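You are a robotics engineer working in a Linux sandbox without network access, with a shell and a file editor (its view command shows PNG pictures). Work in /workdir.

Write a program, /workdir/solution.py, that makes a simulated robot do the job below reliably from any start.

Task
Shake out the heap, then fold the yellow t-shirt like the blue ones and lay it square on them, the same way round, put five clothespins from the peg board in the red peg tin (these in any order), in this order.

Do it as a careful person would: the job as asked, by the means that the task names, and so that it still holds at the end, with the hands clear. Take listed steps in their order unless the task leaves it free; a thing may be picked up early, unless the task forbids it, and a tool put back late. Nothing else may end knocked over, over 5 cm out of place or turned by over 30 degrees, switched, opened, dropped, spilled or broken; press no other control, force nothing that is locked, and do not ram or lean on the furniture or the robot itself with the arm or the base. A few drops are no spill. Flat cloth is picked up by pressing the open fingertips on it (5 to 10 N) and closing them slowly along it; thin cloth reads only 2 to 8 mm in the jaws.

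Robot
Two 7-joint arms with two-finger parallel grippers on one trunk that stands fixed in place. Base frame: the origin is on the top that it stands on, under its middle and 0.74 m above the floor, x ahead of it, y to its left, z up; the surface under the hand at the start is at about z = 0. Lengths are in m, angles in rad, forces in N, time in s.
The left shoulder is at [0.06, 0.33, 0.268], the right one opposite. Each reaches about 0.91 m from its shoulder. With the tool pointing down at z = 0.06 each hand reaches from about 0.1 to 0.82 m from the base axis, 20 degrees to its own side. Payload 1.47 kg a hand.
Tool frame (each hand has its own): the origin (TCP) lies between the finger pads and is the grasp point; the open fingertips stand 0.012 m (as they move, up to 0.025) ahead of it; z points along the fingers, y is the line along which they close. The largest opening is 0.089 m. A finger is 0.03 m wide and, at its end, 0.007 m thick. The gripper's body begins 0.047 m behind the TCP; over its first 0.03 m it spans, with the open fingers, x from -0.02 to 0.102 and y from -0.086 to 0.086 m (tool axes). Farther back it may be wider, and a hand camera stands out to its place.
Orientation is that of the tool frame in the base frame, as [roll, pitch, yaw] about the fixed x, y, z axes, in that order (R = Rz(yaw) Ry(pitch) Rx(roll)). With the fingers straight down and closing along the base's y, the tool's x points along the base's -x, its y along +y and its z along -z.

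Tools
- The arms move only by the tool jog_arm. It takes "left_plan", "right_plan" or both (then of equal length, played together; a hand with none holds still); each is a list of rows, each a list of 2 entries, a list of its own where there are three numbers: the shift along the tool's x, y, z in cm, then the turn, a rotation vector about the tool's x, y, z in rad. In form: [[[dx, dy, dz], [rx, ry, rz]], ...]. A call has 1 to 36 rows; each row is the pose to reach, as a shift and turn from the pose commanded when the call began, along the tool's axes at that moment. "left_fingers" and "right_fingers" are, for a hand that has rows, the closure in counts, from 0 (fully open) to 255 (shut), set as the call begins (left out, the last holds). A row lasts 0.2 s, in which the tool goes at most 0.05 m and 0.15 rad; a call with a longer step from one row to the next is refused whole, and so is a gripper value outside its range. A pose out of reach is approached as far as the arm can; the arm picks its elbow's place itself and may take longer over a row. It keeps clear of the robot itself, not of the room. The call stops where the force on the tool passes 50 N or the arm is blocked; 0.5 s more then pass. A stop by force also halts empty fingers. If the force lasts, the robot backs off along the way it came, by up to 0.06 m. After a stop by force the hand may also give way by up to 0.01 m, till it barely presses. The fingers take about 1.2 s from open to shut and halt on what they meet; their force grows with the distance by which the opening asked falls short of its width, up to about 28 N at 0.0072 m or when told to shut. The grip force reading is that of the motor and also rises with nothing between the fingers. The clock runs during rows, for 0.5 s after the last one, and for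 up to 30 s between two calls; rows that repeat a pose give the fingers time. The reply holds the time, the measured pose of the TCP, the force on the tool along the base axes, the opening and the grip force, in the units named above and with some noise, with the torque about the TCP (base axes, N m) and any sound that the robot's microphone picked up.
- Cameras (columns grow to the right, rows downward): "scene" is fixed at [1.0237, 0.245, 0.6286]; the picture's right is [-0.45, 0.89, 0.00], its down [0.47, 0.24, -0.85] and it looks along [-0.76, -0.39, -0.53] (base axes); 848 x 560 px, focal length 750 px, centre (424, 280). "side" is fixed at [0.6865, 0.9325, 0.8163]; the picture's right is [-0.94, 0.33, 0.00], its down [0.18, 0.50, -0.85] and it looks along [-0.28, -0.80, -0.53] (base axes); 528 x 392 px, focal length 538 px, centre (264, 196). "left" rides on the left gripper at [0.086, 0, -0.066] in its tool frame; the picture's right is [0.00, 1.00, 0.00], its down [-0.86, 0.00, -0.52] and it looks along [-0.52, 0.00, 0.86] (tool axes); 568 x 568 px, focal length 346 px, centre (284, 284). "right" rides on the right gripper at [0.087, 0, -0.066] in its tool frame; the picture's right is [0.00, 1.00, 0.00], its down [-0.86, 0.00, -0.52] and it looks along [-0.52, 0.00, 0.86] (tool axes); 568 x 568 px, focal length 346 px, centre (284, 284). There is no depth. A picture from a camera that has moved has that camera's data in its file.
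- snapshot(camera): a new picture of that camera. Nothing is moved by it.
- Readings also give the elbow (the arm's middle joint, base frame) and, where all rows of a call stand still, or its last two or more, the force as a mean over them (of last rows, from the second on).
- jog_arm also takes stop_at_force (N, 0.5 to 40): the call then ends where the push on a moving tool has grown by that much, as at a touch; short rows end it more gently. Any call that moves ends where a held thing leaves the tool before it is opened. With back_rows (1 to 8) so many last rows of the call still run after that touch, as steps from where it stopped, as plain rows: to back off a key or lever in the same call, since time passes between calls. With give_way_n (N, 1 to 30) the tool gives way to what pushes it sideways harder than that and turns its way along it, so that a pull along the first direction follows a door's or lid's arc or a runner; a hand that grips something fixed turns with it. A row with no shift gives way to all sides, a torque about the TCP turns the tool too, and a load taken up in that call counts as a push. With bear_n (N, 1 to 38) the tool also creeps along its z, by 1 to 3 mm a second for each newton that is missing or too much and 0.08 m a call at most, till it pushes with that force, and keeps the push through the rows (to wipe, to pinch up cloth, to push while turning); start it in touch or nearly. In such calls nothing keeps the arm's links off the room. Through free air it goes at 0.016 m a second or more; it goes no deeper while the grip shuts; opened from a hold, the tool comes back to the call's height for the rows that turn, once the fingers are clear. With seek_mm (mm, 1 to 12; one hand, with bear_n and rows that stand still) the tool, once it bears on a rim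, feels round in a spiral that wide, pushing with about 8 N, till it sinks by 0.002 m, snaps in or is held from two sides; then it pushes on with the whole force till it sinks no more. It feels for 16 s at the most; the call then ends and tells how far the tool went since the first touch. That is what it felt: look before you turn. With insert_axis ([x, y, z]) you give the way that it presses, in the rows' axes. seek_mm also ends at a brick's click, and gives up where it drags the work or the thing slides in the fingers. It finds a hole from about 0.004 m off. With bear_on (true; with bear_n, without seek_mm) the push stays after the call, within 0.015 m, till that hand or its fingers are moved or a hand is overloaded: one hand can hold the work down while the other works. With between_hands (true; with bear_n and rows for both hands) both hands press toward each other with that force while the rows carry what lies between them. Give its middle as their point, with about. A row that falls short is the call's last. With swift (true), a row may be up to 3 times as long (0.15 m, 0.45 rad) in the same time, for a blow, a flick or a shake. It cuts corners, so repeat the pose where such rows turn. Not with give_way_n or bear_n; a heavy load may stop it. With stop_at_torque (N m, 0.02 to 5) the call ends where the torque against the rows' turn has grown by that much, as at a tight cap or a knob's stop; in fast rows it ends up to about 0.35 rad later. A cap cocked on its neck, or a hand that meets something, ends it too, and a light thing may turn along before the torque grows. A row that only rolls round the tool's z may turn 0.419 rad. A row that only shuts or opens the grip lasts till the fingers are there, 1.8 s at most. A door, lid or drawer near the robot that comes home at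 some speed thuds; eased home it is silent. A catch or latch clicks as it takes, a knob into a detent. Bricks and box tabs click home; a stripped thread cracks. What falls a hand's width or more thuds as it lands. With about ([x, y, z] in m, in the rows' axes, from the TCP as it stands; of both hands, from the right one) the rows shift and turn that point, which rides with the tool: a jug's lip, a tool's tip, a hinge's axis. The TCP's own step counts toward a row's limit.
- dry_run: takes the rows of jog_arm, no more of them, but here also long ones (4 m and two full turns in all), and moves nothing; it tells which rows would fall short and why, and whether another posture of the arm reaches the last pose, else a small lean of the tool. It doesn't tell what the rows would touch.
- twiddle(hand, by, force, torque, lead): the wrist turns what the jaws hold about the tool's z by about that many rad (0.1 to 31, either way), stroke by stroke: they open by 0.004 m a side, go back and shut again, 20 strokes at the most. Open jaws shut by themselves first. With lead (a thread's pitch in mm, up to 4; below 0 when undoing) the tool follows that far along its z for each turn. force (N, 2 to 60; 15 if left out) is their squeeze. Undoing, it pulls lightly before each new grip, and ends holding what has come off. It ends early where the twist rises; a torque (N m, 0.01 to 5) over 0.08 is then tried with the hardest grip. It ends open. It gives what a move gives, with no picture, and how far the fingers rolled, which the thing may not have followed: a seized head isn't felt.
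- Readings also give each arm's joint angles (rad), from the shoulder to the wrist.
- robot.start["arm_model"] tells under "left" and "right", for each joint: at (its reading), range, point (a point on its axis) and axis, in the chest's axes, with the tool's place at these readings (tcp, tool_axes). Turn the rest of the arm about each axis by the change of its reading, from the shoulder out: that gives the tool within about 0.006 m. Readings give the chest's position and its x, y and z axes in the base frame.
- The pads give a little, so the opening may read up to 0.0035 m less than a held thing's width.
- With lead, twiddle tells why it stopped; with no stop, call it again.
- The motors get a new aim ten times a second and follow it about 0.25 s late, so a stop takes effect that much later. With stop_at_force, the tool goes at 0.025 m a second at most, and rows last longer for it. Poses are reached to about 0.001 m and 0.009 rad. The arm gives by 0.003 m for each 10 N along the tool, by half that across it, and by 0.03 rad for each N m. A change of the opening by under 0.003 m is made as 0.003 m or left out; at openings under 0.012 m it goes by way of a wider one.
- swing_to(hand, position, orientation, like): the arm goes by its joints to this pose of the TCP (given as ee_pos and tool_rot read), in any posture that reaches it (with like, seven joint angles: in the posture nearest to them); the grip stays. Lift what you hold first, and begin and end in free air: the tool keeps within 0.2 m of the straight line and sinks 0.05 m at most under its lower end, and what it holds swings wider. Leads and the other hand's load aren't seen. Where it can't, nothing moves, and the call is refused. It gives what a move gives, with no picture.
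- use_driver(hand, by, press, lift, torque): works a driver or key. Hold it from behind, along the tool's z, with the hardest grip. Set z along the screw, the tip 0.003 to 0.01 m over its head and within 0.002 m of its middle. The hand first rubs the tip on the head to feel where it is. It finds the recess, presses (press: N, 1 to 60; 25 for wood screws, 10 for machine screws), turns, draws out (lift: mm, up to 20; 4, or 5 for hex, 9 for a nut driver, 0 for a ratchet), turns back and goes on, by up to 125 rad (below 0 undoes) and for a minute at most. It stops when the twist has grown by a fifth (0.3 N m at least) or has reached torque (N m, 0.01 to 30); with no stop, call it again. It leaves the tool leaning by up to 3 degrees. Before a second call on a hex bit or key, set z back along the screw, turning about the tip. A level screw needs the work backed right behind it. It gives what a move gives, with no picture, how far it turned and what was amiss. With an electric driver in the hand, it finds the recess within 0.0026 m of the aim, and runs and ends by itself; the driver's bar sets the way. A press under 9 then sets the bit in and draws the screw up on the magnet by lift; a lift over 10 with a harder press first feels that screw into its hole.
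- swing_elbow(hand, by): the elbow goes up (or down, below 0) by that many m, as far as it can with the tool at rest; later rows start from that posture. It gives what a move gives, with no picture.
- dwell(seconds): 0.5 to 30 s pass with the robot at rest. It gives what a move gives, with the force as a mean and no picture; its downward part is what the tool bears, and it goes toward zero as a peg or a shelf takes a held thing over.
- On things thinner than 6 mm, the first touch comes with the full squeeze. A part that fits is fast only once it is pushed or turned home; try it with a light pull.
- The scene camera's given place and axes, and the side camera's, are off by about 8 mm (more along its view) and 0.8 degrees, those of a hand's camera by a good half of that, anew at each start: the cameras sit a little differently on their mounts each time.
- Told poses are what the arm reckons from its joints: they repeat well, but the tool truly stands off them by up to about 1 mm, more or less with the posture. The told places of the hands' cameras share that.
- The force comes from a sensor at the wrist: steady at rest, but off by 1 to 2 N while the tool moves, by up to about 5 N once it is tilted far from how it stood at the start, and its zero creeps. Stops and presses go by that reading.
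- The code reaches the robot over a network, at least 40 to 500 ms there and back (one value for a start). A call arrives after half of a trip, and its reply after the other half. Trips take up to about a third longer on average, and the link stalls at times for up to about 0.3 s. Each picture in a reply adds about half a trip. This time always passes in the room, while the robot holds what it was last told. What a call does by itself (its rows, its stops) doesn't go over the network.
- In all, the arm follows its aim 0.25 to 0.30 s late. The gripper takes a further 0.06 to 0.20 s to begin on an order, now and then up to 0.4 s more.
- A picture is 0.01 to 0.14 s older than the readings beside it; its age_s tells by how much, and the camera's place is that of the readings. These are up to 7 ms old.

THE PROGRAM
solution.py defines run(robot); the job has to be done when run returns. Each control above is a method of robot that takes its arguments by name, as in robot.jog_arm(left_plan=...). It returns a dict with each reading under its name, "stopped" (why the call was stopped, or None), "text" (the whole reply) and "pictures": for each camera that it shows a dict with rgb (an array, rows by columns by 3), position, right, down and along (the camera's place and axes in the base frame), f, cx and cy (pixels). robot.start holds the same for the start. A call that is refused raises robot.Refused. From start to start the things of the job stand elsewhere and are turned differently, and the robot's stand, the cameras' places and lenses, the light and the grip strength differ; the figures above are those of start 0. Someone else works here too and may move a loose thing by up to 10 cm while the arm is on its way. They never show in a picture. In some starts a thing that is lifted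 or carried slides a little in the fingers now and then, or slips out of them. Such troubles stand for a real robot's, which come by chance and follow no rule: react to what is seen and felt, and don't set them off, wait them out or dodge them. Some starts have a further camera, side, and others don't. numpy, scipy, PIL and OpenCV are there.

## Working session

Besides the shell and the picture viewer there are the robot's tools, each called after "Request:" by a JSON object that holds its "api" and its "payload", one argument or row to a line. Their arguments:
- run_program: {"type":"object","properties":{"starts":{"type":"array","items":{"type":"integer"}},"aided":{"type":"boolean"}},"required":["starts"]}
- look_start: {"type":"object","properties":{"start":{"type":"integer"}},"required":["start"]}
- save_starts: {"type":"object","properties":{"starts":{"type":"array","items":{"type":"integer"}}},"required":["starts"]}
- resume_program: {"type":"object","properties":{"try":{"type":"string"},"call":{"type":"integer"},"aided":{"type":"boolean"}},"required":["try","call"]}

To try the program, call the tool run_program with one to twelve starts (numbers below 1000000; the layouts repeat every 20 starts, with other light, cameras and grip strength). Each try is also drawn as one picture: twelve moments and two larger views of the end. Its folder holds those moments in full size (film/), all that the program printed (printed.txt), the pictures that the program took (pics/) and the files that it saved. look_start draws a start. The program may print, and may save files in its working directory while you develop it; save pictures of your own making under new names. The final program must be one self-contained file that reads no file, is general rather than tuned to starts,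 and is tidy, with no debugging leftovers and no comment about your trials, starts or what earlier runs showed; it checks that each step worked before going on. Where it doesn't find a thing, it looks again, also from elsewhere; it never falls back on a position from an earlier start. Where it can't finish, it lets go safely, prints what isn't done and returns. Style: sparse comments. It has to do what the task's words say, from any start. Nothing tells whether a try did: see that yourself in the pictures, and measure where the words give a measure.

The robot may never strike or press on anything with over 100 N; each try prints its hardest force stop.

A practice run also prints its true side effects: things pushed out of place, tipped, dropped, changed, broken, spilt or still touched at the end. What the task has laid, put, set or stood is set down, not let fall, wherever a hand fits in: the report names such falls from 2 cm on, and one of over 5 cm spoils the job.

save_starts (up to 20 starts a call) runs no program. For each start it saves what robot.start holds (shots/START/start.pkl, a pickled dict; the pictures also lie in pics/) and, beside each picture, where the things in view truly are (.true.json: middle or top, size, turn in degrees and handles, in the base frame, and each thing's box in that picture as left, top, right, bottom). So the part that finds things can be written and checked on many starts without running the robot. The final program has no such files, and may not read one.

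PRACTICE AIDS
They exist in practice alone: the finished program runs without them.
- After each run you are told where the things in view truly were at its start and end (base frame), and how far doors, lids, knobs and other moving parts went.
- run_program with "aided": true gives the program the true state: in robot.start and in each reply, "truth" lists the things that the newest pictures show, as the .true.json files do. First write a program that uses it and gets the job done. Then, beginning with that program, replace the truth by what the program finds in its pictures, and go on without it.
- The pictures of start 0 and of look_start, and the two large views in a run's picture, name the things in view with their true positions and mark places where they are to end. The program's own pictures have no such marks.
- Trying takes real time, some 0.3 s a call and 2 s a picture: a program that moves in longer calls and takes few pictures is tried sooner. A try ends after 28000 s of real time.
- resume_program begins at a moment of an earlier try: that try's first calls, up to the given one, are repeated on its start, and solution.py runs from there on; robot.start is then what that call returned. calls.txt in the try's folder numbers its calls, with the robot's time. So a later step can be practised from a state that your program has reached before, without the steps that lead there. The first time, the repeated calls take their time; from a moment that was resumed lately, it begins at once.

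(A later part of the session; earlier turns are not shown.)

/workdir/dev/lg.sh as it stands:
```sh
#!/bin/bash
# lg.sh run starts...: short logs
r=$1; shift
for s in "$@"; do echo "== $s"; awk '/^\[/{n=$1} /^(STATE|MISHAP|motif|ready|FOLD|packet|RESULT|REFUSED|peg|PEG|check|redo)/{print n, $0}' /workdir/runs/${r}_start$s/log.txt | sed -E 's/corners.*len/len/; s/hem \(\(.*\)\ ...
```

Request:
{"api": "resume_program", "payload": {
  "try": "023_start6",
  "call": 146,
  "aided": true
}}

```text
start 6: the program ran to its end; ended at 373 s after 38 calls; force stops 0; side effects: none; picture: runs/024_start6/film.png
truly, at the start (base frame, m): yellow t-shirt middle [0.549, 0.137, 0.032], its own corners (two of the hem, then the upper outer ends) [[0.545, 0.216, 0.001], [0.553, 0.144, 0.001], [0.451, 0.087, 0.001], [0.626, 0.192, 0.001]], the middle of its top edge [0.526, 0.052, 0.006], 21% lying open; clothespin middle [0.624, -0.168, 0.016], turned -172.0 degrees; peg tin top [0.349, -0.115, 0.004], turned 77.0 degrees; clothespin middle [0.662, -0.352, 0.016], turned 16.0 degrees; clothespin middle [0.646, -0.308, 0.016], turned 9.0 degrees; clothespin middle [0.642, -0.26, 0.016], turned -167.0 degrees; clothespin middle [0.628, -0.215, 0.016], turned 14.0 degrees; washing tub middle [0.385, -0.32, 0.035], turned 2.0 degrees; red peg tin middle [0.349, -0.115, 0.025], turned 77.0 degrees; peg board middle [0.64, -0.261, 0.004], turned 12.0 degrees
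truly, at the end (base frame, m): yellow t-shirt middle [0.586, 0.533, 0.053], its own corners (two of the hem, then the upper outer ends) [[0.513, 0.46, 0.051], [0.488, 0.534, 0.052], [0.584, 0.565, 0.054], [0.585, 0.487, 0.056]], the middle of its top edge [0.481, 0.506, 0.051], 30% lying open; clothespin middle [0.624, -0.168, 0.016], turned -172.0 degrees; peg tin top [0.349, -0.115, 0.004], turned 77.0 degrees; clothespin middle [0.662, -0.352, 0.016], turned 16.0 degrees; clothespin middle [0.646, -0.308, 0.016], turned 9.0 degrees; clothespin middle [0.642, -0.26, 0.016], turned -167.0 degrees; clothespin middle [0.628, -0.215, 0.016], turned 14.0 degrees; washing tub middle [0.385, -0.32, 0.035], turned 2.0 degrees; red peg tin middle [0.349, -0.115, 0.025], turned 77.0 degrees
```

```bash
cd /workdir/dev; W=220 ./lg.sh 024 6 | tail -40; ls ../runs/024_start6/pics; cat e9.py x1.py
```

```text
== 6
[8] check [([0.571, 0.527, 0.031], 116.0)]
[10] packet [0.459 0.228] 27.5 size 0.196 0.211 outer 0.204 0.223 fill 0.947 out 0.012 motif 0.0039 [0.005 0.048] 
[18] check [0.487 0.322 0.055] [-0.2  0.2 -0.6] [([0.571, 0.527, 0.031], 116.0), ([0.569, 0.537, 0.01], 113.0)]
[20] check [0.495 0.349 0.091] [ 0.3  0.  -0.7] [([0.571, 0.527, 0.031], 116.0), ([0.569, 0.537, 0.01], 113.0)]
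[22] check [0.501 0.377 0.094] [-0.2  0.2 -0.8] [([0.571, 0.527, 0.031], 116.0), ([0.569, 0.537, 0.01], 113.0)]
[24] check [0.516 0.445 0.097] [-0.1  0.2 -0.7] [([0.571, 0.527, 0.031], 116.0), ([0.569, 0.537, 0.01], 113.0)]
[26] check [0.542 0.492 0.096] [ 0.1  0.1 -1. ] [([0.571, 0.527, 0.031], 116.0), ([0.569, 0.537, 0.01], 113.0)]
[28] check [0.569 0.539 0.095] [-0.4  0.1 -1.2] [([0.573, 0.529, 0.031], 115.0), ([0.569, 0.538, 0.01], 113.0)]
[30] check [0.597 0.583 0.093] [-0.5 -0.3 -0.6] [([0.577, 0.539, 0.031], 116.0), ([0.57, 0.54, 0.01], 113.0)]
[32] check [0.614 0.62  0.081] [-0.4 -0.4  0.4] [([0.577, 0.539, 0.031], 116.0), ([0.57, 0.54, 0.01], 113.0)]
[34] check [0.614 0.62  0.081] [-0.2  0.6 -0.8] [([0.577, 0.539, 0.031], 116.0), ([0.57, 0.54, 0.01], 113.0)]
[36] check [0.635 0.665 0.142] [ 0.2  0.1 -0.7] [([0.577, 0.539, 0.031], 116.0), ([0.57, 0.54, 0.01], 113.0)]
[38] packet [0.58 0.53] 22.5 size 0.198 0.208 outer 0.201 0.219 fill 0.955 out 0.008 motif 0.004 [-0.006  0.055] 
[38] RESULT off [0.002 0.005] turn -3.0 edges [0.009 0.009 0.    0.006] None []
182_left.json
182_left.png
184_left.json
184_left.png
186_left.json
186_left.png
188_left.json
188_left.png
191_left.json
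191_left.png
193_left.json
193_left.png
202_right.json
202_right.png
204_right.json
204_right.png
206_right.json
206_right.png
208_right.json
208_right.png
210_right.json
210_right.png
212_right.json
212_right.png
214_right.json
214_right.png
216_right.json
216_right.png
218_right.json
218_right.png
221_right.json
221_right.png
223_left.json
223_left.png


P = dict(Ws=-0.001, Wh=0.007, dv=0.01, sv=0.1, hv=0.04, top=0.234, hin=0.028, slant=0.15, wide=0.004, fan=0.25, turn=-0.065, lead=[-0.005, 0.011], tries=14)


def blues():
    return [(t['centre'], t['yaw']) for t in Log.me.truth if 'blue' in t['name']]


def watch(b):
    b.snap('right')
    log('check', b.cmd['left'][0], b.force('left'), blues())


def setup(robot):
    b = Bot(robot)
    hands = Hands(b)
    st = Stacker(hands)
    hands.room.update(b.calibrate("left", LOOK + [0.05, 0.1], 0.58, -np.pi / 2))
    pile = st.find_pile()
    log('check', blues())
    cloth, packet = st.packet(pile.xy(0.22, -0.2), pile.v)
    b.go({'right': [(np.array([0.5, -0.1, 0.3]), down(1.0, 0.6)), (np.array([0.66, 0.1, 0.2]), down(1.75, 1.4))]}, step=0.1)
    return b, hands, st, pile, cloth, packet


def result(st, pile):
    cloth, packet = st.packet(pile.c, pile.v, PILE_TOP + 0.015)
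    u, v = pile.uv(cloth.edge).T
    log('RESULT off', pile.uv(packet.c), 'turn', round(np.degrees(wrap(packet.yaw - pile.yaw)), 1), 'edges', np.array([-u.min() - pile.w / 2, u.max() - pile.w / 2, -v.min() - pile.l / 2, v.max() - pile.l / 2]), st.flaw(cloth, packet, 0), blues())


def run(robot):
    robot = Log(robot)
    b, hands, st, pile, cloth, packet = setup(robot)
    h = 'left'
    corner = cloth.edge[np.argmax(cloth.edge @ (packet.v - packet.u))]
    inward = unit(packet.c - corner)
    g = hands.grip(h, corner, inward, inset=0.045, width=0.06, twists=(0,))
    hands.pinch(g, z=0.02)
    turn = wrap(pile.yaw - packet.yaw) + P['turn']
    ahead = turn2(turn) @ -inward
    end = pile.xy(*packet.uv(g.at) + P['lead'])
    via = st.steer(g.at, end, heading(-inward), heading(ahead))
    stations = ((g.at + 0.012 * unit(via - g.at), 0.035, 0), (g.at + 0.04 * unit(via - g.at), 0.066, 0.1), ((g.at + via) / 2, 0.069, 0.3), (via, 0.072, 0.5), (via * 0.73 + end * 0.27, 0.071, 0.65), (via * 0.46 + end * 0.54, 0.07, 0.8), (end - 0.04 * ahead, 0.068, 0.9), (end, 0.056, 1))
    for xy, z, t in stations:
        b.go({h: [b.tips_at(h, xy, z, g.yaw + turn * t, level=True)]}, step=0.025)
        watch(b)
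    b.set_fingers([h], 0.04)
    watch(b)
    b.go({h: [b.tips_at(h, end + s * ahead, z, g.yaw + turn, 0.04, True) for s, z in ((0.04, 0.062), (0.05, 0.12))]}, step=0.03)
    watch(b)
    result(st, pile)
```

```bash
cd /workdir/dev; wc -l *.py; cat base.py kin.py
```

```text
   238 base.py
    56 dbg.py
    22 e1.py
    45 e2.py
   126 e3.py
   123 e4.py
   160 e5.py
   187 e6.py
   216 e7.py
   225 e8.py
    30 e9.py
    35 fake.py
   185 find.py
    14 fs.py
   461 job.py
    38 kin.py
     2 layouts.py
    12 lib.py
    22 main.py
    94 model.py
    13 mp.py
    44 mw.py
   117 peg.py
     8 pegdata.py
    13 pl.py
    17 s1.py
   181 see.py
    13 show.py
    16 showfit.py
    12 st.py
     9 t.py
    13 t2.py
    24 t3.py
    21 view.py
    23 x1.py
  2815 total
"""Shake out and fold the yellow t-shirt, lay it on the blue pile, then put the clothespins in the tin."""
import time  # DBG
from types import SimpleNamespace

import cv2
import numpy as np
from scipy import ndimage as ndi
from scipy.spatial.transform import Rotation as Rot

HANDS = ("left", "right")
DOWN = np.diag([1.0, -1.0, -1.0])
WIDE, WRIST = 0.0888, 0.247
PILE_TOP, TIN_TOP, TIN_FLOOR, BOARD_TOP, PEG = 0.042, 0.05, 0.004, 0.008, 0.016


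class Mishap(Exception):
    """A step did not go as planned."""


def rot(v):
    return Rot.from_rotvec(v).as_matrix()


def rz(a):
    return rot([0, 0, a])


def turn2(a):
    return np.array([[np.cos(a), -np.sin(a)], [np.sin(a), np.cos(a)]])


def wrap(a):
    return (a + np.pi) % (2 * np.pi) - np.pi


def norm(v):
    return np.linalg.norm(v, axis=-1)


def unit(v):
    return np.asarray(v, float) / max(norm(v), 1e-9)


def heading(v):
    return np.arctan2(v[1], v[0])


def tilt(angle, toward):
    return rot([angle * np.sin(toward), -angle * np.cos(toward), 0])


def down(yaw=0.0, pitch=0.0):
    """Fingers down with the camera on the side given by yaw, then swung by pitch toward that side."""
    return tilt(pitch, yaw) @ rz(yaw) @ DOWN


def split(R):
    """A tool rotation as its yaw and the rotation vector of its lean."""
    axis = np.cross([0, 0, -1.0], R[:, 2])
    lean = unit(axis) * np.arctan2(norm(axis), -R[2, 2])
    return heading(rot(-lean) @ R[:, 0]), lean


def tip(opening):
    """How far the fingertips stand ahead of the TCP."""
    return 0.025 - 0.013 * (opening / WIDE) ** 2


def over(xy, z, yaw=0.0):
    """The tool pose at which the hand camera looks straight down from this place."""
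    R = down(yaw, 0.546)
    return np.r_[xy, z] - R @ [0.086, 0, -0.066], R


def project(pic, P):
    d = np.asarray(P, float) - pic["position"]
    z = d @ pic["along"]
    return np.stack([pic["cx"] + pic["f"] * (d @ pic["right"]) / z, pic["cy"] + pic["f"] * (d @ pic["down"]) / z], -1)


class Bot:
    """The two arms, moved by absolute poses."""

    def __init__(self, robot):
        self.robot, self.last = robot, robot.start
        self.cmd = {h: self.pose(h) for h in HANDS}
        self.arm = {h: Arm(robot.start, h) for h in HANDS}
        self.base = {h: self.arm[h].pts[0] for h in HANDS}
        self.asked = {h: self.opening(h) for h in HANDS}
        self.offset = {}

    def pose(self, h):
        return np.array(self.last[h + "_ee_pos"], float), Rot.from_euler("xyz", self.last[h + "_tool_rot"]).as_matrix()

    def opening(self, h):
        return self.last[h + "_opening"]

    def holds(self, h):
        return self.asked[h] == 0 and self.opening(h) > 0.001

    def force(self, h):
        return np.array(self.last[h + "_wrist_force"], float)

    def push(self, h):
        return -self.force(h) @ self.cmd[h][1][:, 2]

    def azimuth(self, h, p, R=DOWN):
        return heading(np.asarray(p)[:2] - WRIST * R[:2, 2] - self.base[h][:2])

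    def above(self, h, z):
        """The present pose raised to z, and drawn in if the arm is too short for that."""
        p, R = self.cmd[h]
        if p[2] >= z:
            return p, R
        places = [np.r_[p[:2] + d * unit(self.base[h][:2] - p[:2]), z] for d in np.arange(0, 0.1, 0.01)]
        return next((q for q in places if self.reaches(h, q, R)), places[0]), R

    def tips_at(self, h, xy, z, yaw, opening=0.0, level=False, pitch=0.0):
        """The pose with the fingertips at xy, z that leans no more than reach demands; level keeps both tips at one height."""
        toward, R0 = yaw if level else self.azimuth(h, xy), down(yaw, pitch)
        for angle in [0] + [0.05 * k * s for k in range(1, 25) for s in (1, -1)] + [0]:
            R = tilt(angle, toward) @ R0
            p = np.r_[xy, z + 0.015 * abs(R[2, 0])] - tip(opening) * R[:, 2]
            if self.reaches(h, p, R):
                break
        return p, R

    def reaches(self, h, p, R):
        w = p - WRIST * R[:, 2] - self.base[h]
        return 0.185 < norm(w - 0.076 * unit(w - (w @ R[:, 2]) * R[:, 2])) < 0.625 and norm(w[:2]) > 0.16

    def play(self, paths, fingers=None, **kw):
        """paths: for each hand a list of (position, rotation), one a row. fingers: the opening for each hand."""
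        n = max(len(p) for p in paths.values())
        for s in range(0, n, 36):
            args, goal = dict(kw), {}
            for h, path in paths.items():
                path = (list(path) + [path[-1]] * (n - len(path)))[s:s + 36]
                p0, R0 = self.cmd[h]
                args[h + "_plan"] = [[(R0.T @ (p - p0) * 100).tolist(), Rot.from_matrix(R0.T @ R).as_rotvec().tolist()] for p, R in path]
                goal[h] = path[-1]
                if fingers and h in fingers and s == 0:
                    args[h + "_fingers"] = max(0, int(255 * (1 - fingers[h] / WIDE)))
                    self.asked[h] = fingers[h]
            try:
                self.last = self.robot.jog_arm(**args)
            except self.robot.Refused as refusal:
                raise Mishap(f"a move was refused: {refusal}")
            stopped, short = self.last["stopped"], False
            for h, (q, Q) in goal.items():
                p, R = self.pose(h)
                exact = not stopped and "bear_n" not in kw and norm(p - q) < 0.003 and Rot.from_matrix(R.T @ Q).magnitude() < 0.03
                self.cmd[h] = (q, Q) if exact else (p, R)
                short |= norm(p - q) > 0.05
            if stopped and "stop_at_force" in kw:
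                break
            if stopped or short:
                raise Mishap(stopped or "a move fell short")

    def rows(self, h, start, goal, n):
        """n poses from start to goal, turning the way that the wrist allows."""
        (p0, R0), (p1, R1) = start, goal
        (y0, l0), (y1, l1) = split(R0), split(R1)
        a0, a1 = self.azimuth(h, p0, R0), self.azimuth(h, p1, R1)
        if start is self.cmd[h]:
            a0 += self.last[h + "_joint angles"][6] * (0.5 if h == "left" else -0.5)
        y0 = a0 + wrap(y0 - a0)
        y1 = y0 + wrap(y1 - y0) if abs(wrap(y1 - y0)) < 0.35 else a1 + wrap(y1 - a1)
        return [(p0 + (p1 - p0) * t, rot(l0 + (l1 - l0) * t) @ rz(y0 + (y1 - y0) * t) @ DOWN) for t in np.arange(1, n + 1) / n]

    def go(self, ways, step=0.048, fingers=None, hold=0, **kw):
        """Straight through waypoints, as many for each hand; step is the length of a row."""
        turn = 0.14
        if step > 0.05:
            kw["swift"], turn = True, 0.36
        paths, at = {h: [] for h in ways}, dict(self.cmd)
        for goals in zip(*ways.values()):
            n = 1
            for h, goal in zip(ways, goals):
                Rs = [at[h][1]] + [R for _, R in self.rows(h, at[h], goal, 8)]
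                angle = 8 * max(Rot.from_matrix(A.T @ B).magnitude() for A, B in zip(Rs, Rs[1:]))
                n = max(n, int(np.ceil(max(norm(goal[0] - at[h][0]) / step, angle / turn))))
            for h, goal in zip(ways, goals):
                paths[h] += self.rows(h, at[h], goal, n)
                at[h] = goal
        self.play({h: p + p[-1:] * hold for h, p in paths.items()}, fingers, **kw)

    def set_fingers(self, hands, opening):
        self.play({h: [self.cmd[h]] for h in hands}, {h: opening for h in hands})

    def bear(self, hands, force):
        """Press on what lies just below; gives the reading at which that force stands."""
        level = float(np.clip(force + np.mean([self.zero[h] for h in hands]), 1, 20))
        for _ in range(5):
            self.play({h: [self.cmd[h]] * 3 for h in hands}, bear_n=level)
            if all(self.push(h) > level - 0.35 * force for h in hands):
                break
        return level

    def tare(self):
        self.zero = {h: self.push(h) for h in HANDS}

    def swing(self, h, pose):
        """Go to a pose by the joints, into the posture with the elbow up."""
        p, R = pose
        az, sign = self.azimuth(h, p, R), -1 if h == "left" else 1
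        q = self.arm[h].ik(p, R, [sign * az, 0, 0, 1.7, 0, 1.4, np.clip(sign * wrap(az - split(R)[0]), -2.9, 2.9)])
        try:
            self.last = self.robot.swing_to(hand=h, position=p.tolist(), orientation=Rot.from_matrix(R).as_euler("xyz").tolist(), like=q.tolist())
        except self.robot.Refused:
            return
        self.cmd[h] = self.pose(h)

    def snap(self, camera):
        pic = dict(self.robot.snapshot(camera=camera)["pictures"][camera])
        if camera in HANDS:
            pic["fingers"] = finger_mask(pic, *self.pose(camera), self.opening(camera))
        if camera in self.offset:
            pic["position"] = pic["position"] - np.r_[turn2(heading(pic["right"])) @ self.offset[camera], 0]
        return pic

    def view(self, h, xy, z, yaw=0.0):
        self.go({h: [self.above(h, 0.13), over(xy, z, yaw)]}, step=0.12, fingers={} if self.holds(h) else {h: WIDE}, hold=1)
        pic = self.snap(h)
        self.raise_elbow(h)
        return pic

    def raise_elbow(self, h):
        if abs(self.last[h + "_joint angles"][2]) > 1.15 and not self.holds(h):
            self.swing(h, self.cmd[h])

    def calibrate(self, h, xy, z, turn):
        """Two views from one place, turned about the vertical, show how the camera is off."""
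        turned, plain = self.view(h, xy, z, turn), self.view(h, xy, z)
        offset = camera_offset(plain, turned)
        self.offset[h] = self.offset.get(h, 0) + turn2(-heading(plain["right"])) @ offset
        log('offset', h, offset)  # DBG
        return turned
class Arm:
    """Forward and inverse kinematics from the robot's own arm model."""

    def __init__(self, start, h):
        start = start if 'arm_model' in start else MODEL  # DBG
        m = start["arm_model"][h]
        C, c = np.array(start["chest axes"]).T, np.array(start["chest position"])
        self.at = np.array(m["at"])
        self.lo, self.hi = np.array(m["range"]).T
        self.pts = np.array(m["point"]) @ C.T + c
        self.axes = np.array(m["axis"]) @ C.T
        self.axes /= np.linalg.norm(self.axes, axis=1)[:, None]
        self.tcp = C @ m["tcp"] + c
        self.R = Rot.from_matrix(C @ np.array(m["tool_axes"]).T).as_matrix()
        self.K = [np.cross(np.eye(3), a) for a in self.axes]

    def fk(self, q):
        R, t, pts, axes = np.eye(3), np.zeros(3), [], []
        for p, a, K, d in zip(self.pts, self.axes, self.K, q - self.at):
            pts.append(R @ p + t)
            axes.append(R @ a)
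            Q = np.eye(3) + np.sin(d) * K + (1 - np.cos(d)) * K @ K
            t = t + R @ (p - Q @ p)
            R = R @ Q
        return R @ self.tcp + t, R @ self.R, np.array(pts), np.array(axes)

    def ik(self, p, R, q):
        q = np.array(q, float)
        for _ in range(60):
            p0, R0, pts, axes = self.fk(q)
            e = np.r_[p - p0, 0.3 * Rot.from_matrix(R @ R0.T).as_rotvec()]
            J = np.vstack([np.cross(axes, p - pts).T, 0.3 * axes.T])
            Ji = J.T @ np.linalg.inv(J @ J.T + 1e-4 * np.eye(6))
            dq = Ji @ e - (np.eye(7) - Ji @ J) @ (q * [0, 0, 0.5, 0, 0.1, 0, 0])
            q = np.clip(q + dq / max(1, np.abs(dq).max() / 0.4), self.lo + 0.03, self.hi - 0.03)
            if np.abs(dq).max() < 2e-3:
                break
        return q
```

```bash
cd /workdir/dev; sed -n 1,520p job.py
```

```text
LOOK, HANG, HANG_Z = np.array([0.35, 0.18]), np.array([0.45, 0.17]), 0.54
PARK, REST = (np.array([0.28, -0.3, 0.3]), down(0.2)), (np.array([0.3, 0.33, 0.32]), down())
SIDE = {"left": -1, "right": 1}


class Hands:
    """Looking at the shirt, pinching it and letting it go."""

    def __init__(self, bot):
        self.bot = bot
        self.room = Room([bot.base[h][:2] for h in HANDS] + [np.zeros(2)])

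    def survey(self):
        b = self.bot
        b.go({"left": [([0.4, 0.16, 0.4], down())], "right": [([0.4, -0.25, 0.35], down(0.3))]}, step=0.09)
        b.swing("right", PARK)
        b.swing("left", over(LOOK, 0.6))
        self.room.update(b.calibrate("left", LOOK + [0.05, 0], 0.58, -np.pi / 2))

    def picture(self, xy=LOOK, z=0.6):
        b = self.bot
        b.go({"left": [b.above("left", 0.13), over(xy, z)], "right": [b.above("right", 0.13), PARK]}, step=0.12, fingers={h: WIDE for h in HANDS}, hold=1)
        pic = b.snap("left")
        self.room.update(pic)
        for h in HANDS:
            b.raise_elbow(h)
        return pic

    def look(self, xy=LOOK, z=0.004):
        places, best = [xy, [0.45, 0.42], [0.45, -0.02]], None
        for _ in range(3):
            cloth = Cloth(self.picture(places.pop(0)), z)
            if cloth.found and (cloth.whole or best is not None):
                return cloth if best is None or cloth.area > best.area else best
            if cloth.found:
                best = cloth
                places.insert(0, np.clip(cloth.centre - [0.06, 0], [0.3, -0.02], [0.5, 0.5]))
        if best is None:
            raise Mishap("the yellow shirt is not in view")
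        return best

    def crowding(self, pose, opening):
        """How deep the hand, in this pose, would stand in other things or in the table."""
        p, R = pose
        rings = ((tip(opening), 0.008), (0.0, 0.017), (-0.024, 0.026))
        fingers = [[x, s * (opening / 2 + out), z] for z, out in rings for x in (-0.017, 0.017) for s in (1, -1)]
        body = [[x, s * y, -0.047] for x, y in ((-0.02, 0.086), (0.02, 0.086), (0.06, 0.04), (0.102, 0.04)) for s in (1, -1)]
        pts = p + np.array(fingers + body) @ R.T
        depth = np.minimum(0.006 - sample(self.room.to_thing, pts), TIN_TOP + 0.005 - pts[:, 2])
        return max(0, depth.max(), 0.015 - pts[len(fingers):, 2].min(), 0.08 - sample(self.room.posts, pts).min(),
                   -sample(self.room.to_edge, pts[:4]).min())

    def grip(self, h, edge, inward, inset=0.038, width=0.045, extra=None, twists=(0, 0.5, -0.5, 1.0, -1.0, np.pi / 2), pitch=0.0):
        """The best way to pinch the cloth at a point of its edge. The inner finger stays put while the other gathers."""
        b, options = self.bot, []
        for twist in twists:
            axis = turn2(twist) @ inward
            for deeper in (0, 0.012, 0.025, 0.04):
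                xy = edge + (max(inset - width / 2, 0.018 * abs(np.sin(twist))) + deeper) * inward
                shift = axis * width / 2 * np.cos(twist)
                az = b.azimuth(h, xy)
                for s in (1, -1):
                    yaw = az + wrap(heading(axis) + s * np.pi / 2 - az)
                    pose = b.tips_at(h, xy, 0.003, yaw, width, True, pitch)
                    g = SimpleNamespace(h=h, xy=xy, shift=shift, at=xy + shift, axis=axis, inward=inward, yaw=yaw, width=width, pitch=pitch, twist=twist)
                    g.cost = (0.25 * abs(twist) + 15 * deeper + 0.7 * norm(split(pose[1])[1]) + 0.05 * abs(yaw - az) + 4 * max(0, abs(yaw - az) - 2.3)
                              + 300 * self.crowding(pose, width) + 5 * (not b.reaches(h, *pose)) + (extra(g) if extra else 0))
                    options.append(g)
        return min(options, key=lambda g: g.cost)

    def pinch(self, *grips, z=0.01):
        b, hands = self.bot, [g.h for g in grips]
        log('pinch', [(g.h, g.xy, round(g.yaw, 2), round(g.twist, 2), round(g.cost, 2)) for g in grips])  # DBG
        if max(g.cost for g in grips) > 3:
            raise Mishap("no room to pinch the shirt there")
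        spot = lambda g, height: b.tips_at(g.h, g.xy, height, g.yaw, g.width, True, g.pitch)
        b.go({g.h: [b.above(g.h, 0.12), spot(g, 0.11), spot(g, z + 0.05)] for g in grips}, step=0.1, fingers={g.h: g.width for g in grips}, hold=1)
        b.tare()
        b.go({g.h: [spot(g, z)] for g in grips}, step=0.03)
        level = b.bear(hands, 7)
        b.play({g.h: [(b.cmd[g.h][0] + np.r_[g.shift, 0] * t, b.cmd[g.h][1]) for t in (0.4, 0.8, 1, 1)] for g in grips}, {h: 0 for h in hands}, bear_n=level)
        if not all(b.holds(h) for h in hands):
            raise Mishap("the pinch caught no cloth")

    def release(self, sweeps, opening=0.026, length=0.036):
        """Open a little and brush the gathered cloth out; sweeps gives each hand's direction."""
        b, ways = self.bot, {}
        b.set_fingers(sweeps, opening)
        for h, d in sweeps.items():
            p, R = b.cmd[h]
            ends = [p + np.r_[d, 0] * length * t - [0, 0, 0.002] for t in (1, 0.6, 0.3)]
            end = next((q for q in ends if self.crowding((q, R), opening) == 0), p)
            ways[h] = [(end, R), (end + [0, 0, 0.04], R)]
        b.go(ways, step=0.025)

    def let_go(self):
        """After a mishap: lower what is still held, open, and rise."""
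        b = self.bot
        for _ in range(3):
            try:
                high = [h for h in HANDS if b.holds(h) and b.cmd[h][0][2] > 0.15]
                if len(high) == 1:
                    h, other = high[0], HANDS[high[0] == "left"]
                    clear = PARK if other == "right" else over([0.42, 0.5], 0.5)
                    b.go({other: [b.above(other, 0.13), clear]}, step=0.09, fingers={other: 0.04})
                    b.go({h: [b.tips_at(h, [0.52, 0.17], b.cmd[h][0][2], 0.0), b.tips_at(h, [0.27, 0.14], 0.07, 0.0)]})
                elif high:
                    b.go({h: [(np.r_[b.cmd[h][0][:2], 0.12], b.cmd[h][1])] for h in high})
                shut = [h for h in HANDS if b.asked[h] < 0.02]
                if shut:
                    b.set_fingers(shut, 0.03)
                b.go({h: [b.above(h, 0.16)] for h in HANDS})
                return
            except Mishap:
                b.asked = {h: 0.01 for h in HANDS}


class Spreader:
    """From a heap to a shirt that lies flat on its chest, its collar away from the robot."""

    def __init__(self, hands):
        self.hands, self.bot, self.room = hands, hands.bot, hands.room
        self.rng = np.random.default_rng(0)

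    def run(self):
        last, laid, relaid, hems = None, None, 0, 0
        for _ in range(P["tries"]):
            try:
                cloth = self.hands.look()
                fit = Fit(cloth, flat=True)
                flat = fit.score > 0.8 and cloth.area > 0.112
                log('flatfit', round(fit.score, 3))  # DBG
                fit = fit if flat else Fit(cloth)
                known = fit.score > 0.83 and cloth.area > 0.066
                hem = (laid and not flat and cloth.hem(*laid, r=0.06)) or (known and cloth.hem(*fit.keys[:2]))
                corners = [cloth.corner(k, unit(k - cloth.centre), 0.05) for k in fit.keys[::-1]] if known else [None] * 4
                ends, face_up = cloth.ends(), area(cloth.motif) > 0.0006
                log('STATE', last, 'flat', flat, 'score', round(fit.score, 2), 'area', round(cloth.area, 3), 'hem', hem, 'corners', corners, 'len', round(norm(ends[0] - ends[1]), 3), 'up', face_up, tee())  # DBG
                before, last, laid = last, None, None
                if flat and hem and not face_up and fit.up[0] > 0.7:
                    frame = shirt_frame(cloth, fit)
                    if self.ready(cloth, frame, relaid):
                        return cloth, frame
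                    relaid += 1
                hems = hems + 1 if hem and hems < 5 else 0
                if hems:
                    laid = self.by_hem(cloth, *hem, face_up if flat else None)
                elif all(c is not None for c in corners[:2]) and norm(corners[0] - corners[1]) > 0.26 and before != "sleeves":
                    last = "sleeves"
                    self.by_ends(cloth, *corners[:2])
                elif before == "tip" and norm(ends[0] - ends[1]) > 0.42:
                    last = "ends"
                    self.by_ends(cloth, *ends)
                else:
                    far = [max(ends, key=lambda p: p[0])] if before == "tip" else []
                    self.by_tip(cloth, far + [c for c in corners if c is not None] + cloth.tips())
                    last = "tip"
            except Mishap as mishap:
                log('MISHAP', mishap)  # DBG
                self.hands.let_go()
        raise Mishap("the shirt could not be spread out")

    def ready(self, cloth, frame, relaid):
        u, v = frame.uv(cloth.edge).T
        sleeves = min(np.max(k * u[v > 0.2]) for k in (1, -1))
        reach = norm(frame.xy(0.075, 0.37) - self.bot.base["right"][:2])
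        log('ready', 'sleeves', round(sleeves, 3), 'length', round(frame.l, 3), 'width', round(frame.w, 3), 'reach', round(reach, 3))  # DBG
        slack = 0.01 * relaid
        return sleeves > 0.185 - slack and frame.l > 0.385 - slack and frame.w > 0.28 - slack and reach < 0.73

    def site(self, shape, span, turns, reach=(), best=0.0, room=0.05):
        """Where to lay a shape, given from the line between the hands, with the most room round it."""
        x, y, a = (m.reshape(-1, 1, 1) for m in np.meshgrid(np.arange(0.16, 0.46, 0.01), np.arange(0.0, 0.36, 0.01), turns))
        o, v, u = np.dstack([x, y]), np.dstack([np.cos(a), np.sin(a)]), np.dstack([np.sin(a), -np.cos(a)])
        at = lambda pts: o + np.array(pts)[:, :1] * u + np.array(pts)[:, 1:] * v
        rim = np.vstack([shape + (np.roll(shape, 1, 0) - shape) * t for t in (0, 0.25, 0.5, 0.75)])
        grips = at([[s * span / 2, 0] for s in (-1, 1)])
        clear = np.min([sample(self.room.to_thing, at(rim)).min(1), sample(self.room.to_thing, at(rim * [1, 1.08])).min(1) + 0.02,
                        sample(self.room.to_edge, at(rim)).min(1) + 0.03, sample(self.room.to_thing, grips).min(1) - 0.045], 0)
        score = np.minimum(clear, room) - 0.02 * abs(a.ravel() - best) - np.maximum(0.19 - np.minimum(sample(self.room.posts, grips), norm(grips) - 0.035).min(1), 0)
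        score -= 0.01 * norm(at([shape.mean(0)])[:, 0] - HANG)
        for h, point in reach:
            r = norm(at([point])[:, 0] - self.bot.base[h][:2])
            score -= 0.25 * np.maximum(0.23 - r, 0) + 0.6 * np.maximum(r - 0.67, 0)
        k = np.argmax(score)
        log('site', o[k, 0], round(a[k, 0, 0], 2), 'clear', round(clear[k], 3), 'score', round(score[k], 3))  # DBG
        return Box(o[k, 0], v[k, 0], 0, 0)

    def shake(self, hands):
        b = self.bot
        b.play({h: [(b.cmd[h][0] - [0, 0, drop], b.cmd[h][1]) for drop in (0.1, 0.1, 0, 0) * 2] for h in hands}, swift=True)

    def by_tip(self, cloth, tips):
        """Lift by one corner, shake, and lay the shirt out as a rope, whose two ends are true corners."""
        b, h = self.bot, "left"
        grips = [self.hands.grip(h, p, cloth.inward(p)) for p in tips[:6] or [cloth.edge[0]]]
        g = min(enumerate(grips), key=lambda kg: kg[1].cost + 0.2 * kg[0] + self.rng.uniform(0, 0.3) + 3 * (kg[1].xy[1] < -0.08))[1]
        self.hands.pinch(g)
        shape = np.array([[0.03, -0.03], [0.09, 0.25], [0.08, 0.5], [-0.08, 0.5], [-0.09, 0.25], [-0.03, -0.03]])
        site = self.site(shape, 0, np.arange(-0.4, 0.6, 0.1), [(h, (0, 0)), (h, (0, 0.5))], best=0.3, room=0.07)
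        yaw = site.yaw + np.pi / 2 * np.sign(g.yaw - b.azimuth(h, g.xy))
        b.go({h: [b.above(h, 0.2), b.tips_at(h, [0.55, 0.2], 0.65, yaw)]}, step=0.08)
        self.shake([h])
        if not b.holds(h):
            raise Mishap("the shirt slipped")
        b.go({h: [b.tips_at(h, site.xy(0, 0.56), 0.53, yaw), b.tips_at(h, site.xy(0, 0.28), 0.28, yaw), b.tips_at(h, site.c, 0.02, yaw)]}, step=0.06)
        self.hands.release({h: -site.v})

    def hang(self, points, inwards, hem=False):
        """Pinch two points, lift them, draw the cloth between them taut and shake it."""
        b = self.bot
        order = (0, 1) if (points[0] - points[1]) @ [0.6, 1] > 0 else (1, 0)
        (p, q), inwards = [points[k] for k in order], [inwards[k] for k in order]
        a0, grips = heading(p - q) - np.pi / 2, []
        for h, here, there, inward in zip(HANDS, (p, q), (q, p), inwards):
            def aloft(g, toward=unit(there - here)):
                return g.yaw - a0 + (0 if hem else wrap(heading(toward) - heading(g.inward)))

            def extra(g, toward=unit(there - here)):
                facing = max(turn2(g.yaw)[:, 0] @ toward, SIDE[g.h] * np.sin(aloft(g)))
                strain = 2 * max(0, abs(aloft(g) - b.azimuth(g.h, HANG - [0.15, SIDE[g.h] * 0.17])) - 2.2)
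                return strain + (-0.1 * facing if hem else 2 * max(0, facing - 0.4) * (norm(p - q) < 0.38))

            grips.append(self.hands.grip(h, here, inward, inset=0.028 if hem else 0.038, extra=extra))
            grips[-1].aloft = aloft(grips[-1])
        self.hands.pinch(*grips)
        self.grips, self.span = grips, norm(grips[0].at - grips[1].at) - 0.015
        mid = (grips[0].at + grips[1].at) / 2
        lift = {g.h: [b.tips_at(g.h, g.at, 0.11, g.yaw)] for g in grips}
        rest = self.path([((mid + HANG) / 2, a0 / 2, 0.36), (HANG, 0, HANG_Z)])
        b.go({h: lift[h] + rest[h] for h in HANDS}, step=0.07, hold=2)
        pull = lambda: (b.force("right")[1] - b.force("left")[1]) / 2
        slack = pull()
        while pull() - slack < 1.5:
            self.span += 0.022
            if self.span > 0.54 or not all(b.holds(h) for h in HANDS):
                raise Mishap("the shirt slipped")
            b.go(self.path([(HANG, 0, HANG_Z)]), hold=2)
        log('stretched', round(self.span, 3), round(pull() - slack, 2), 'slack', round(slack, 2), 'from', round(norm(grips[0].at - grips[1].at), 3))  # DBG
        self.span -= (pull() - slack - 0.8) / 200
        b.go(self.path([(HANG, 0, HANG_Z)]))
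        self.shake(HANDS)
        return -a0

    def path(self, stations):
        return {g.h: [self.bot.tips_at(g.h, xy - turn2(a)[:, 1] * SIDE[g.h] * self.span / 2, z, g.aloft + a) for xy, a, z in stations] for g in self.grips}

    def lay(self, site, stations, sweep=None):
        self.bot.go(self.path([(site.xy(0, v), site.yaw, z) for v, z in stations]), step=0.055)
        self.hands.release({h: SIDE[h] * site.u if sweep is None else sweep * site.v for h in HANDS})

    def by_ends(self, cloth, p, q):
        self.hang((p, q), (cloth.inward(p), cloth.inward(q)))
        w = self.span / 2
        shape = np.array([[w + 0.03, -0.02], [w + 0.03, 0.03], [0.17, 0.1], [0.17, 0.33]])
        reach = [("left", (-w, 0)), ("right", (w, 0)), ("right", (0.15, 0.3))]
        self.lay(self.site(np.vstack([shape, shape[::-1] * [-1, 1]]), self.span, np.arange(-0.5, 0.21, 0.07), reach), [(0.44, 0.39), (0.22, 0.2), (0, 0.016)])

    def by_hem(self, cloth, p, q, face_up):
        """Lay the shirt out from its hem. If its chest would end on top, set the hem down crosswise for the hands to change places."""
        along = unit(q - p)
        inward = np.array([along[1], -along[0]])
        inward *= np.sign(inward @ (cloth.centre - p))
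        turned = self.hang((p + 0.018 * along, q - 0.018 * along), (inward, inward), hem=True)
        w = self.span / 2
        reach = [("left", (-w, 0)), ("right", (w, 0))]
        if motif_shows(self.bot.snap("scene"), HANG, HANG_Z) if face_up is None else face_up == ((turn2(turned) @ inward)[0] > 0):
            shape = np.array([[0.19, 0.04], [0.22, -0.22], [-0.22, -0.22], [-0.19, 0.04]])
            site = self.site(shape, self.span, [1.45, 1.57], reach, best=1.5)
            self.lay(site, [(-0.11, 0.44), (-0.14, 0.17), (0, 0.016)], 1)
            return site.xy(-0.155, 0.02), site.xy(0.155, 0.02)
        site = self.site(SHAPE - [0, 0.02], self.span, np.arange(-0.45, 0.21, 0.05), reach + [("right", (0.075, 0.35))], best=-0.1)
        # Trailing the shoulders outward first swings the sleeves to the side that ends on top.
        self.lay(site, [(0.17, 0.46), (0.44, 0.17), (0.47, 0.45), (0.24, 0.23), (0, 0.016)], -1)
        return site.xy(-0.155, -0.01), site.xy(0.155, -0.01)


class Folder:
    """Folds the flat shirt: both sides in, then the collar half over the hem half."""

    def __init__(self, hands, pile):
        self.hands, self.bot, self.pile = hands, hands.bot, pile

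    def run(self, cloth, frame):
        for k in (-1, 1):
            cloth = self.fold_side(cloth, frame, k)
        for attempt in range(3):
            try:
                return self.fold_in_half(cloth, frame)
            except Mishap as mishap:
                log('MISHAP', mishap)  # DBG
                self.hands.let_go()
                cloth = self.hands.look()
                if attempt == 2 or np.ptp(frame.uv(cloth.edge)[:, 1]) < 0.37:
                    raise

    def fold_side(self, cloth, frame, k):
        half = self.pile.w / 2
        level = frame.uv(self.outermost(cloth, frame, k, True))[1]
        for sleeve in (False, True):
            for _ in range(3):
                edge = self.outermost(cloth, frame, k, sleeve)
                u, v = frame.uv(edge)
                log('side', k, sleeve, round(u, 3), round(v, 3))  # DBG
                if k * u < half + 0.028:
                    break
                land = frame.xy(2 * k * (half + P['Ws']) - u, max(v, level) + P['dv']) if sleeve else frame.xy(2 * k * (half + P['Wh']) - u, v)
                try:
                    self.fold_over(edge, land, -k * frame.u, 0.022 if sleeve else 0.016)
                except Mishap as mishap:
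                    log('MISHAP', mishap)  # DBG
                    self.hands.let_go()
                cloth = self.hands.look()
            else:
                raise Mishap("a side of the shirt would not fold")
        return cloth

    @staticmethod
    def outermost(cloth, frame, k, sleeve):
        u, v = frame.uv(cloth.edge).T
        return cloth.edge[np.argmax(np.where(v > 0.2, k * u + P['sv'] * v, -1) if sleeve else np.where(abs(v - P['hv']) < 0.004, k * u, -1))]

    def fold_over(self, edge, land, inward, low):
        b, h = self.bot, "left"
        g = self.hands.grip(h, edge, inward, inset=0.028, width=0.042)
        self.hands.pinch(g)
        p = g.at
        q = land + (p - edge) - 2 * ((p - edge) @ inward) * inward
        rise = 0.45 * norm(q - p)
        b.go({h: [b.tips_at(h, p + (q - p) * t, z, g.yaw, level=True) for t, z in ((0.05, 0.02), (0.4, max(rise, 0.025)), (0.6, max(rise + 0.005, 0.025)), (1, low))]}, step=0.035)
        self.hands.release({h: inward * (abs(g.twist) < 0.6)})

    def fold_in_half(self, cloth, frame):
        b, grips, ways = self.bot, [], {}
        u, v = frame.uv(cloth.edge).T
        log('strip', [(round(u[abs(v - t) < 0.004].min(), 3), round(u[abs(v - t) < 0.004].max(), 3)) for t in np.arange(0.03, 0.37, 0.04)], tee())  # DBG
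        ends = [frame.xy(np.mean([np.median(u[(abs(v - t) < 0.05) & (k * u > 0.03)]) for k in (1, -1)]), t) for t in (0.08, 0.32)]
        strip = Box(ends[0], ends[1] - ends[0], 0, 0)
        u, v = strip.uv(cloth.edge).T
        collar = np.percentile(v[(abs(u) < 0.07) & (v > 0.2)], 90)
        line = collar - P['top']
        shoulder = lambda across: v[abs(u - across) < 0.005].max(initial=0)
        half = next((w for w in np.arange(0.074, 0.06, -0.003) if min(shoulder(k * (w + 0.008)) for k in (1, -1)) > collar - 0.04), 0.06)
        log('half', round(half, 3), 'collar', round(collar, 3), 'hem', round(v.min(), 3), 'shoulders', [round(shoulder(k * half), 3) for k in (-1, 1)])  # DBG
        for h, k in SIDE.items():
            inward = turn2(-k * P['slant']) @ -strip.v
            outward = lambda g: 9 * (turn2(g.yaw)[:, 0] @ strip.u * k < 0) - 4 * max(0, abs(g.yaw - b.azimuth(h, g.xy)) - 2.3)
            edge = strip.xy(k * half, np.clip(shoulder(k * half), collar - 0.035, collar))
            grips.append(self.hands.grip(h, edge, inward, inset=P['hin'], width=0.045, extra=outward, twists=(0,), pitch=-0.2))
        apart = lambda h, xy, z, yaw: b.tips_at(h, xy + SIDE[h] * 0.1 * strip.u, z, yaw)
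        b.go({g.h: [apart(g.h, g.xy - 0.05 * strip.v, 0.18, g.yaw)] for g in grips}, step=0.1)
        self.hands.pinch(*grips, z=0.014)
        for g in grips:
            su, sv = strip.uv(g.at)
            land, rise = strip.xy(su + SIDE[g.h] * P['wide'], 2 * line - sv), 0.9 * (sv - line)
            az = b.azimuth(g.h, land - 0.04 * strip.v)
            g.land, g.end = land, np.clip(g.yaw + 2 * SIDE[g.h] * P['slant'], az - 2.9, az + 2.9)
            ways[g.h] = [b.tips_at(g.h, g.at + (land - g.at) * t, z, g.yaw + (g.end - g.yaw) * t, pitch=g.pitch) for t, z in ((0.03, 0.025), (0.42, rise), (0.55, rise), (1, 0.026))]
        b.go(ways, step=0.033)
        self.hands.release({h: unit(P['fan'] * k * strip.u - strip.v) for h, k in SIDE.items()}, opening=0.03)
        b.go({g.h: [b.above(g.h, 0.13), apart(g.h, g.land + 0.1 * strip.v, 0.22, g.end)] for g in grips}, step=0.09)


class Stacker:
    """Slides the folded shirt to a corner of the pile and draws it up onto the pile by its own leading corner."""
    LAG = 0.165

    def __init__(self, hands):
        self.hands, self.bot, self.pile = hands, hands.bot, None

    def find_pile(self):
        xy = self.pile.c if self.pile else np.array([0.5, 0.45])
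        for other in ([0.4, 0.3], [0.5, 0.1], [0.35, 0.55], [0.5, 0.45]):
            pic = self.hands.picture(xy, 0.56)
            pile, mask = find_pile(pic), blue_mask(pic)[0]
            if pile and norm(pile.c - xy) < 0.06:
                log('pile', pile.c, round(np.degrees(pile.yaw), 1), round(pile.w, 3), round(pile.l, 3))  # DBG
                self.pile = pile
                return pile
            xy = GRID[mask].mean(0) if mask.any() else other
        raise Mishap("the blue pile was not found")

    def packet(self, xy, like, z=0.018):
        cloth = self.hands.look([max(xy[0], 0.35), xy[1]], z)
        box = Box.snug(cloth.pts, like)
        outer = Box.round(cloth.mask, like)  # DBG
        log('packet', box.c, round(np.degrees(box.yaw), 1), 'size', round(box.w, 3), round(box.l, 3), 'outer', round(outer.w, 3), round(outer.l, 3), 'fill', round(cloth.area / box.w / box.l, 3), 'out', round(box.gap(cloth.edge).max(), 3), 'motif', round(area(cloth.motif), 4), box.uv(GRID[cloth.motif].mean(0)), tee())  # DBG
        return cloth, box

    def berth(self, pile, packet):
        """Where the packet should lie before it is drawn up."""
        u = (pile.w + packet.w) / 2 + 0.03
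        for v in np.arange(-u * packet.l / packet.w, -0.1, 0.005):
            box = Box(pile.xy(u, v), pile.v, packet.w, packet.l)
            if box.gap(self.bot.base["left"]) > 0.08 and norm(box.xy(0, 0.025) - self.bot.base["left"][:2]) > 0.21:
                break
        return box

    def slide(self, packet, goal):
        b, h = self.bot, "left"
        spot = lambda box, z: b.tips_at(h, box.xy(0, 0.025), z, box.yaw, WIDE, True)
        b.go({h: [spot(packet, 0.1), spot(packet, 0.07)]}, step=0.1, fingers={h: WIDE}, hold=1)
        b.tare()
        b.go({h: [spot(packet, 0.025)]}, step=0.03)
        level = b.bear([h], 5)
        b.go({h: [spot(goal, 0.025 + b.cmd[h][0][2] - spot(packet, 0.025)[0][2])]}, step=0.018, bear_n=level)
        b.go({h: [b.above(h, 0.09)]})

    def steer(self, start, end, angle, goal):
        """The waypoint by which a towed packet, trailing at this angle now, arrives trailing at the goal angle."""
        def miss(via, a=angle):
            for leg in (via - start, end - via):
                a = heading(leg) + 2 * np.arctan(np.tan(wrap(a - heading(leg)) / 2) * np.exp(-norm(leg) / self.LAG))
            return abs(wrap(a - goal))
        return min((end + turn2(goal) @ [-0.2, e] for e in np.arange(-0.05, 0.05, 0.001)), key=miss)

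    def tow(self, cloth, packet, pile):
        b, h = self.bot, "left"
        corner = cloth.edge[np.argmax(cloth.edge @ (packet.v - packet.u))]
        inward = unit(packet.c - corner)
        g = self.hands.grip(h, corner, inward, inset=0.045, width=0.06, twists=(0,))
        self.hands.pinch(g, z=0.02)
        turn = wrap(pile.yaw - packet.yaw) + P['turn']
        ahead = turn2(turn) @ -inward
        end = pile.xy(*packet.uv(g.at) + P['lead'])
        via = self.steer(g.at, end, heading(-inward), heading(ahead))
        log('tow', g.at, via, end, 'turn', round(turn, 3))  # DBG
        stations = ((g.at + 0.012 * unit(via - g.at), 0.035, 0), (g.at + 0.04 * unit(via - g.at), 0.066, 0.1), (via, 0.072, 0.5), (end - 0.04 * ahead, 0.068, 0.9), (end, 0.056, 1))
        b.go({h: [b.tips_at(h, xy, z, g.yaw + turn * t, level=True) for xy, z, t in stations]}, step=0.025)
        b.set_fingers([h], 0.04)
        b.go({h: [b.tips_at(h, end + s * ahead, z, g.yaw + turn, 0.04, True) for s, z in ((0.04, 0.062), (0.05, 0.12))]}, step=0.03)

    def flaw(self, cloth, packet, ease):
        """What keeps the folded shirt from being neat; ease widens the margins."""
        outer, motif = Box.round(cloth.mask, packet.v), GRID[cloth.motif]
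        if abs(packet.w - self.pile.w - 0.004) > 0.018 + ease or abs(outer.l - self.pile.l - 0.01) > 0.02 + ease:
            return "the folded shirt has not the size of the blue ones"
        if cloth.area < (0.935 - 2 * ease) * packet.w * packet.l or packet.gap(cloth.edge).max() > 0.014 + ease:
            return "the folded shirt is not square"
        if area(cloth.motif) < 0.0034 - 0.1 * ease or abs(packet.uv(motif.mean(0))[0]) > 0.02 + ease:
            return "the folded shirt does not show its chest smoothly"

    def run(self, frame, ease):
        cloth, packet = self.packet(frame.xy(0, 0.1), frame.v)
        for slides in range(5):
            flaw = self.flaw(cloth, packet, ease + 0.002 * bool(slides))
            if flaw:
                raise Mishap(flaw)
            self.find_pile()
            goal = self.berth(self.pile, packet)
            if slides == 4 or (norm(goal.c - packet.c) < 0.012 and abs(wrap(goal.yaw - packet.yaw)) < 0.08):
                break
            self.slide(packet, goal)
            cloth, packet = self.packet(goal.c, goal.v)
        pile = self.pile
        self.tow(cloth, packet, pile)
        cloth, packet = self.packet(pile.c, pile.v, PILE_TOP + 0.015)
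        u, v = pile.uv(cloth.edge).T  # DBG
        log('RESULT off', pile.uv(packet.c), 'turn', round(np.degrees(wrap(packet.yaw - pile.yaw)), 1), 'edges', np.array([-u.min() - pile.w / 2, u.max() - pile.w / 2, -v.min() - pile.l / 2, v.max() - pile.l / 2]), self.flaw(cloth, packet, 0))  # DBG
```

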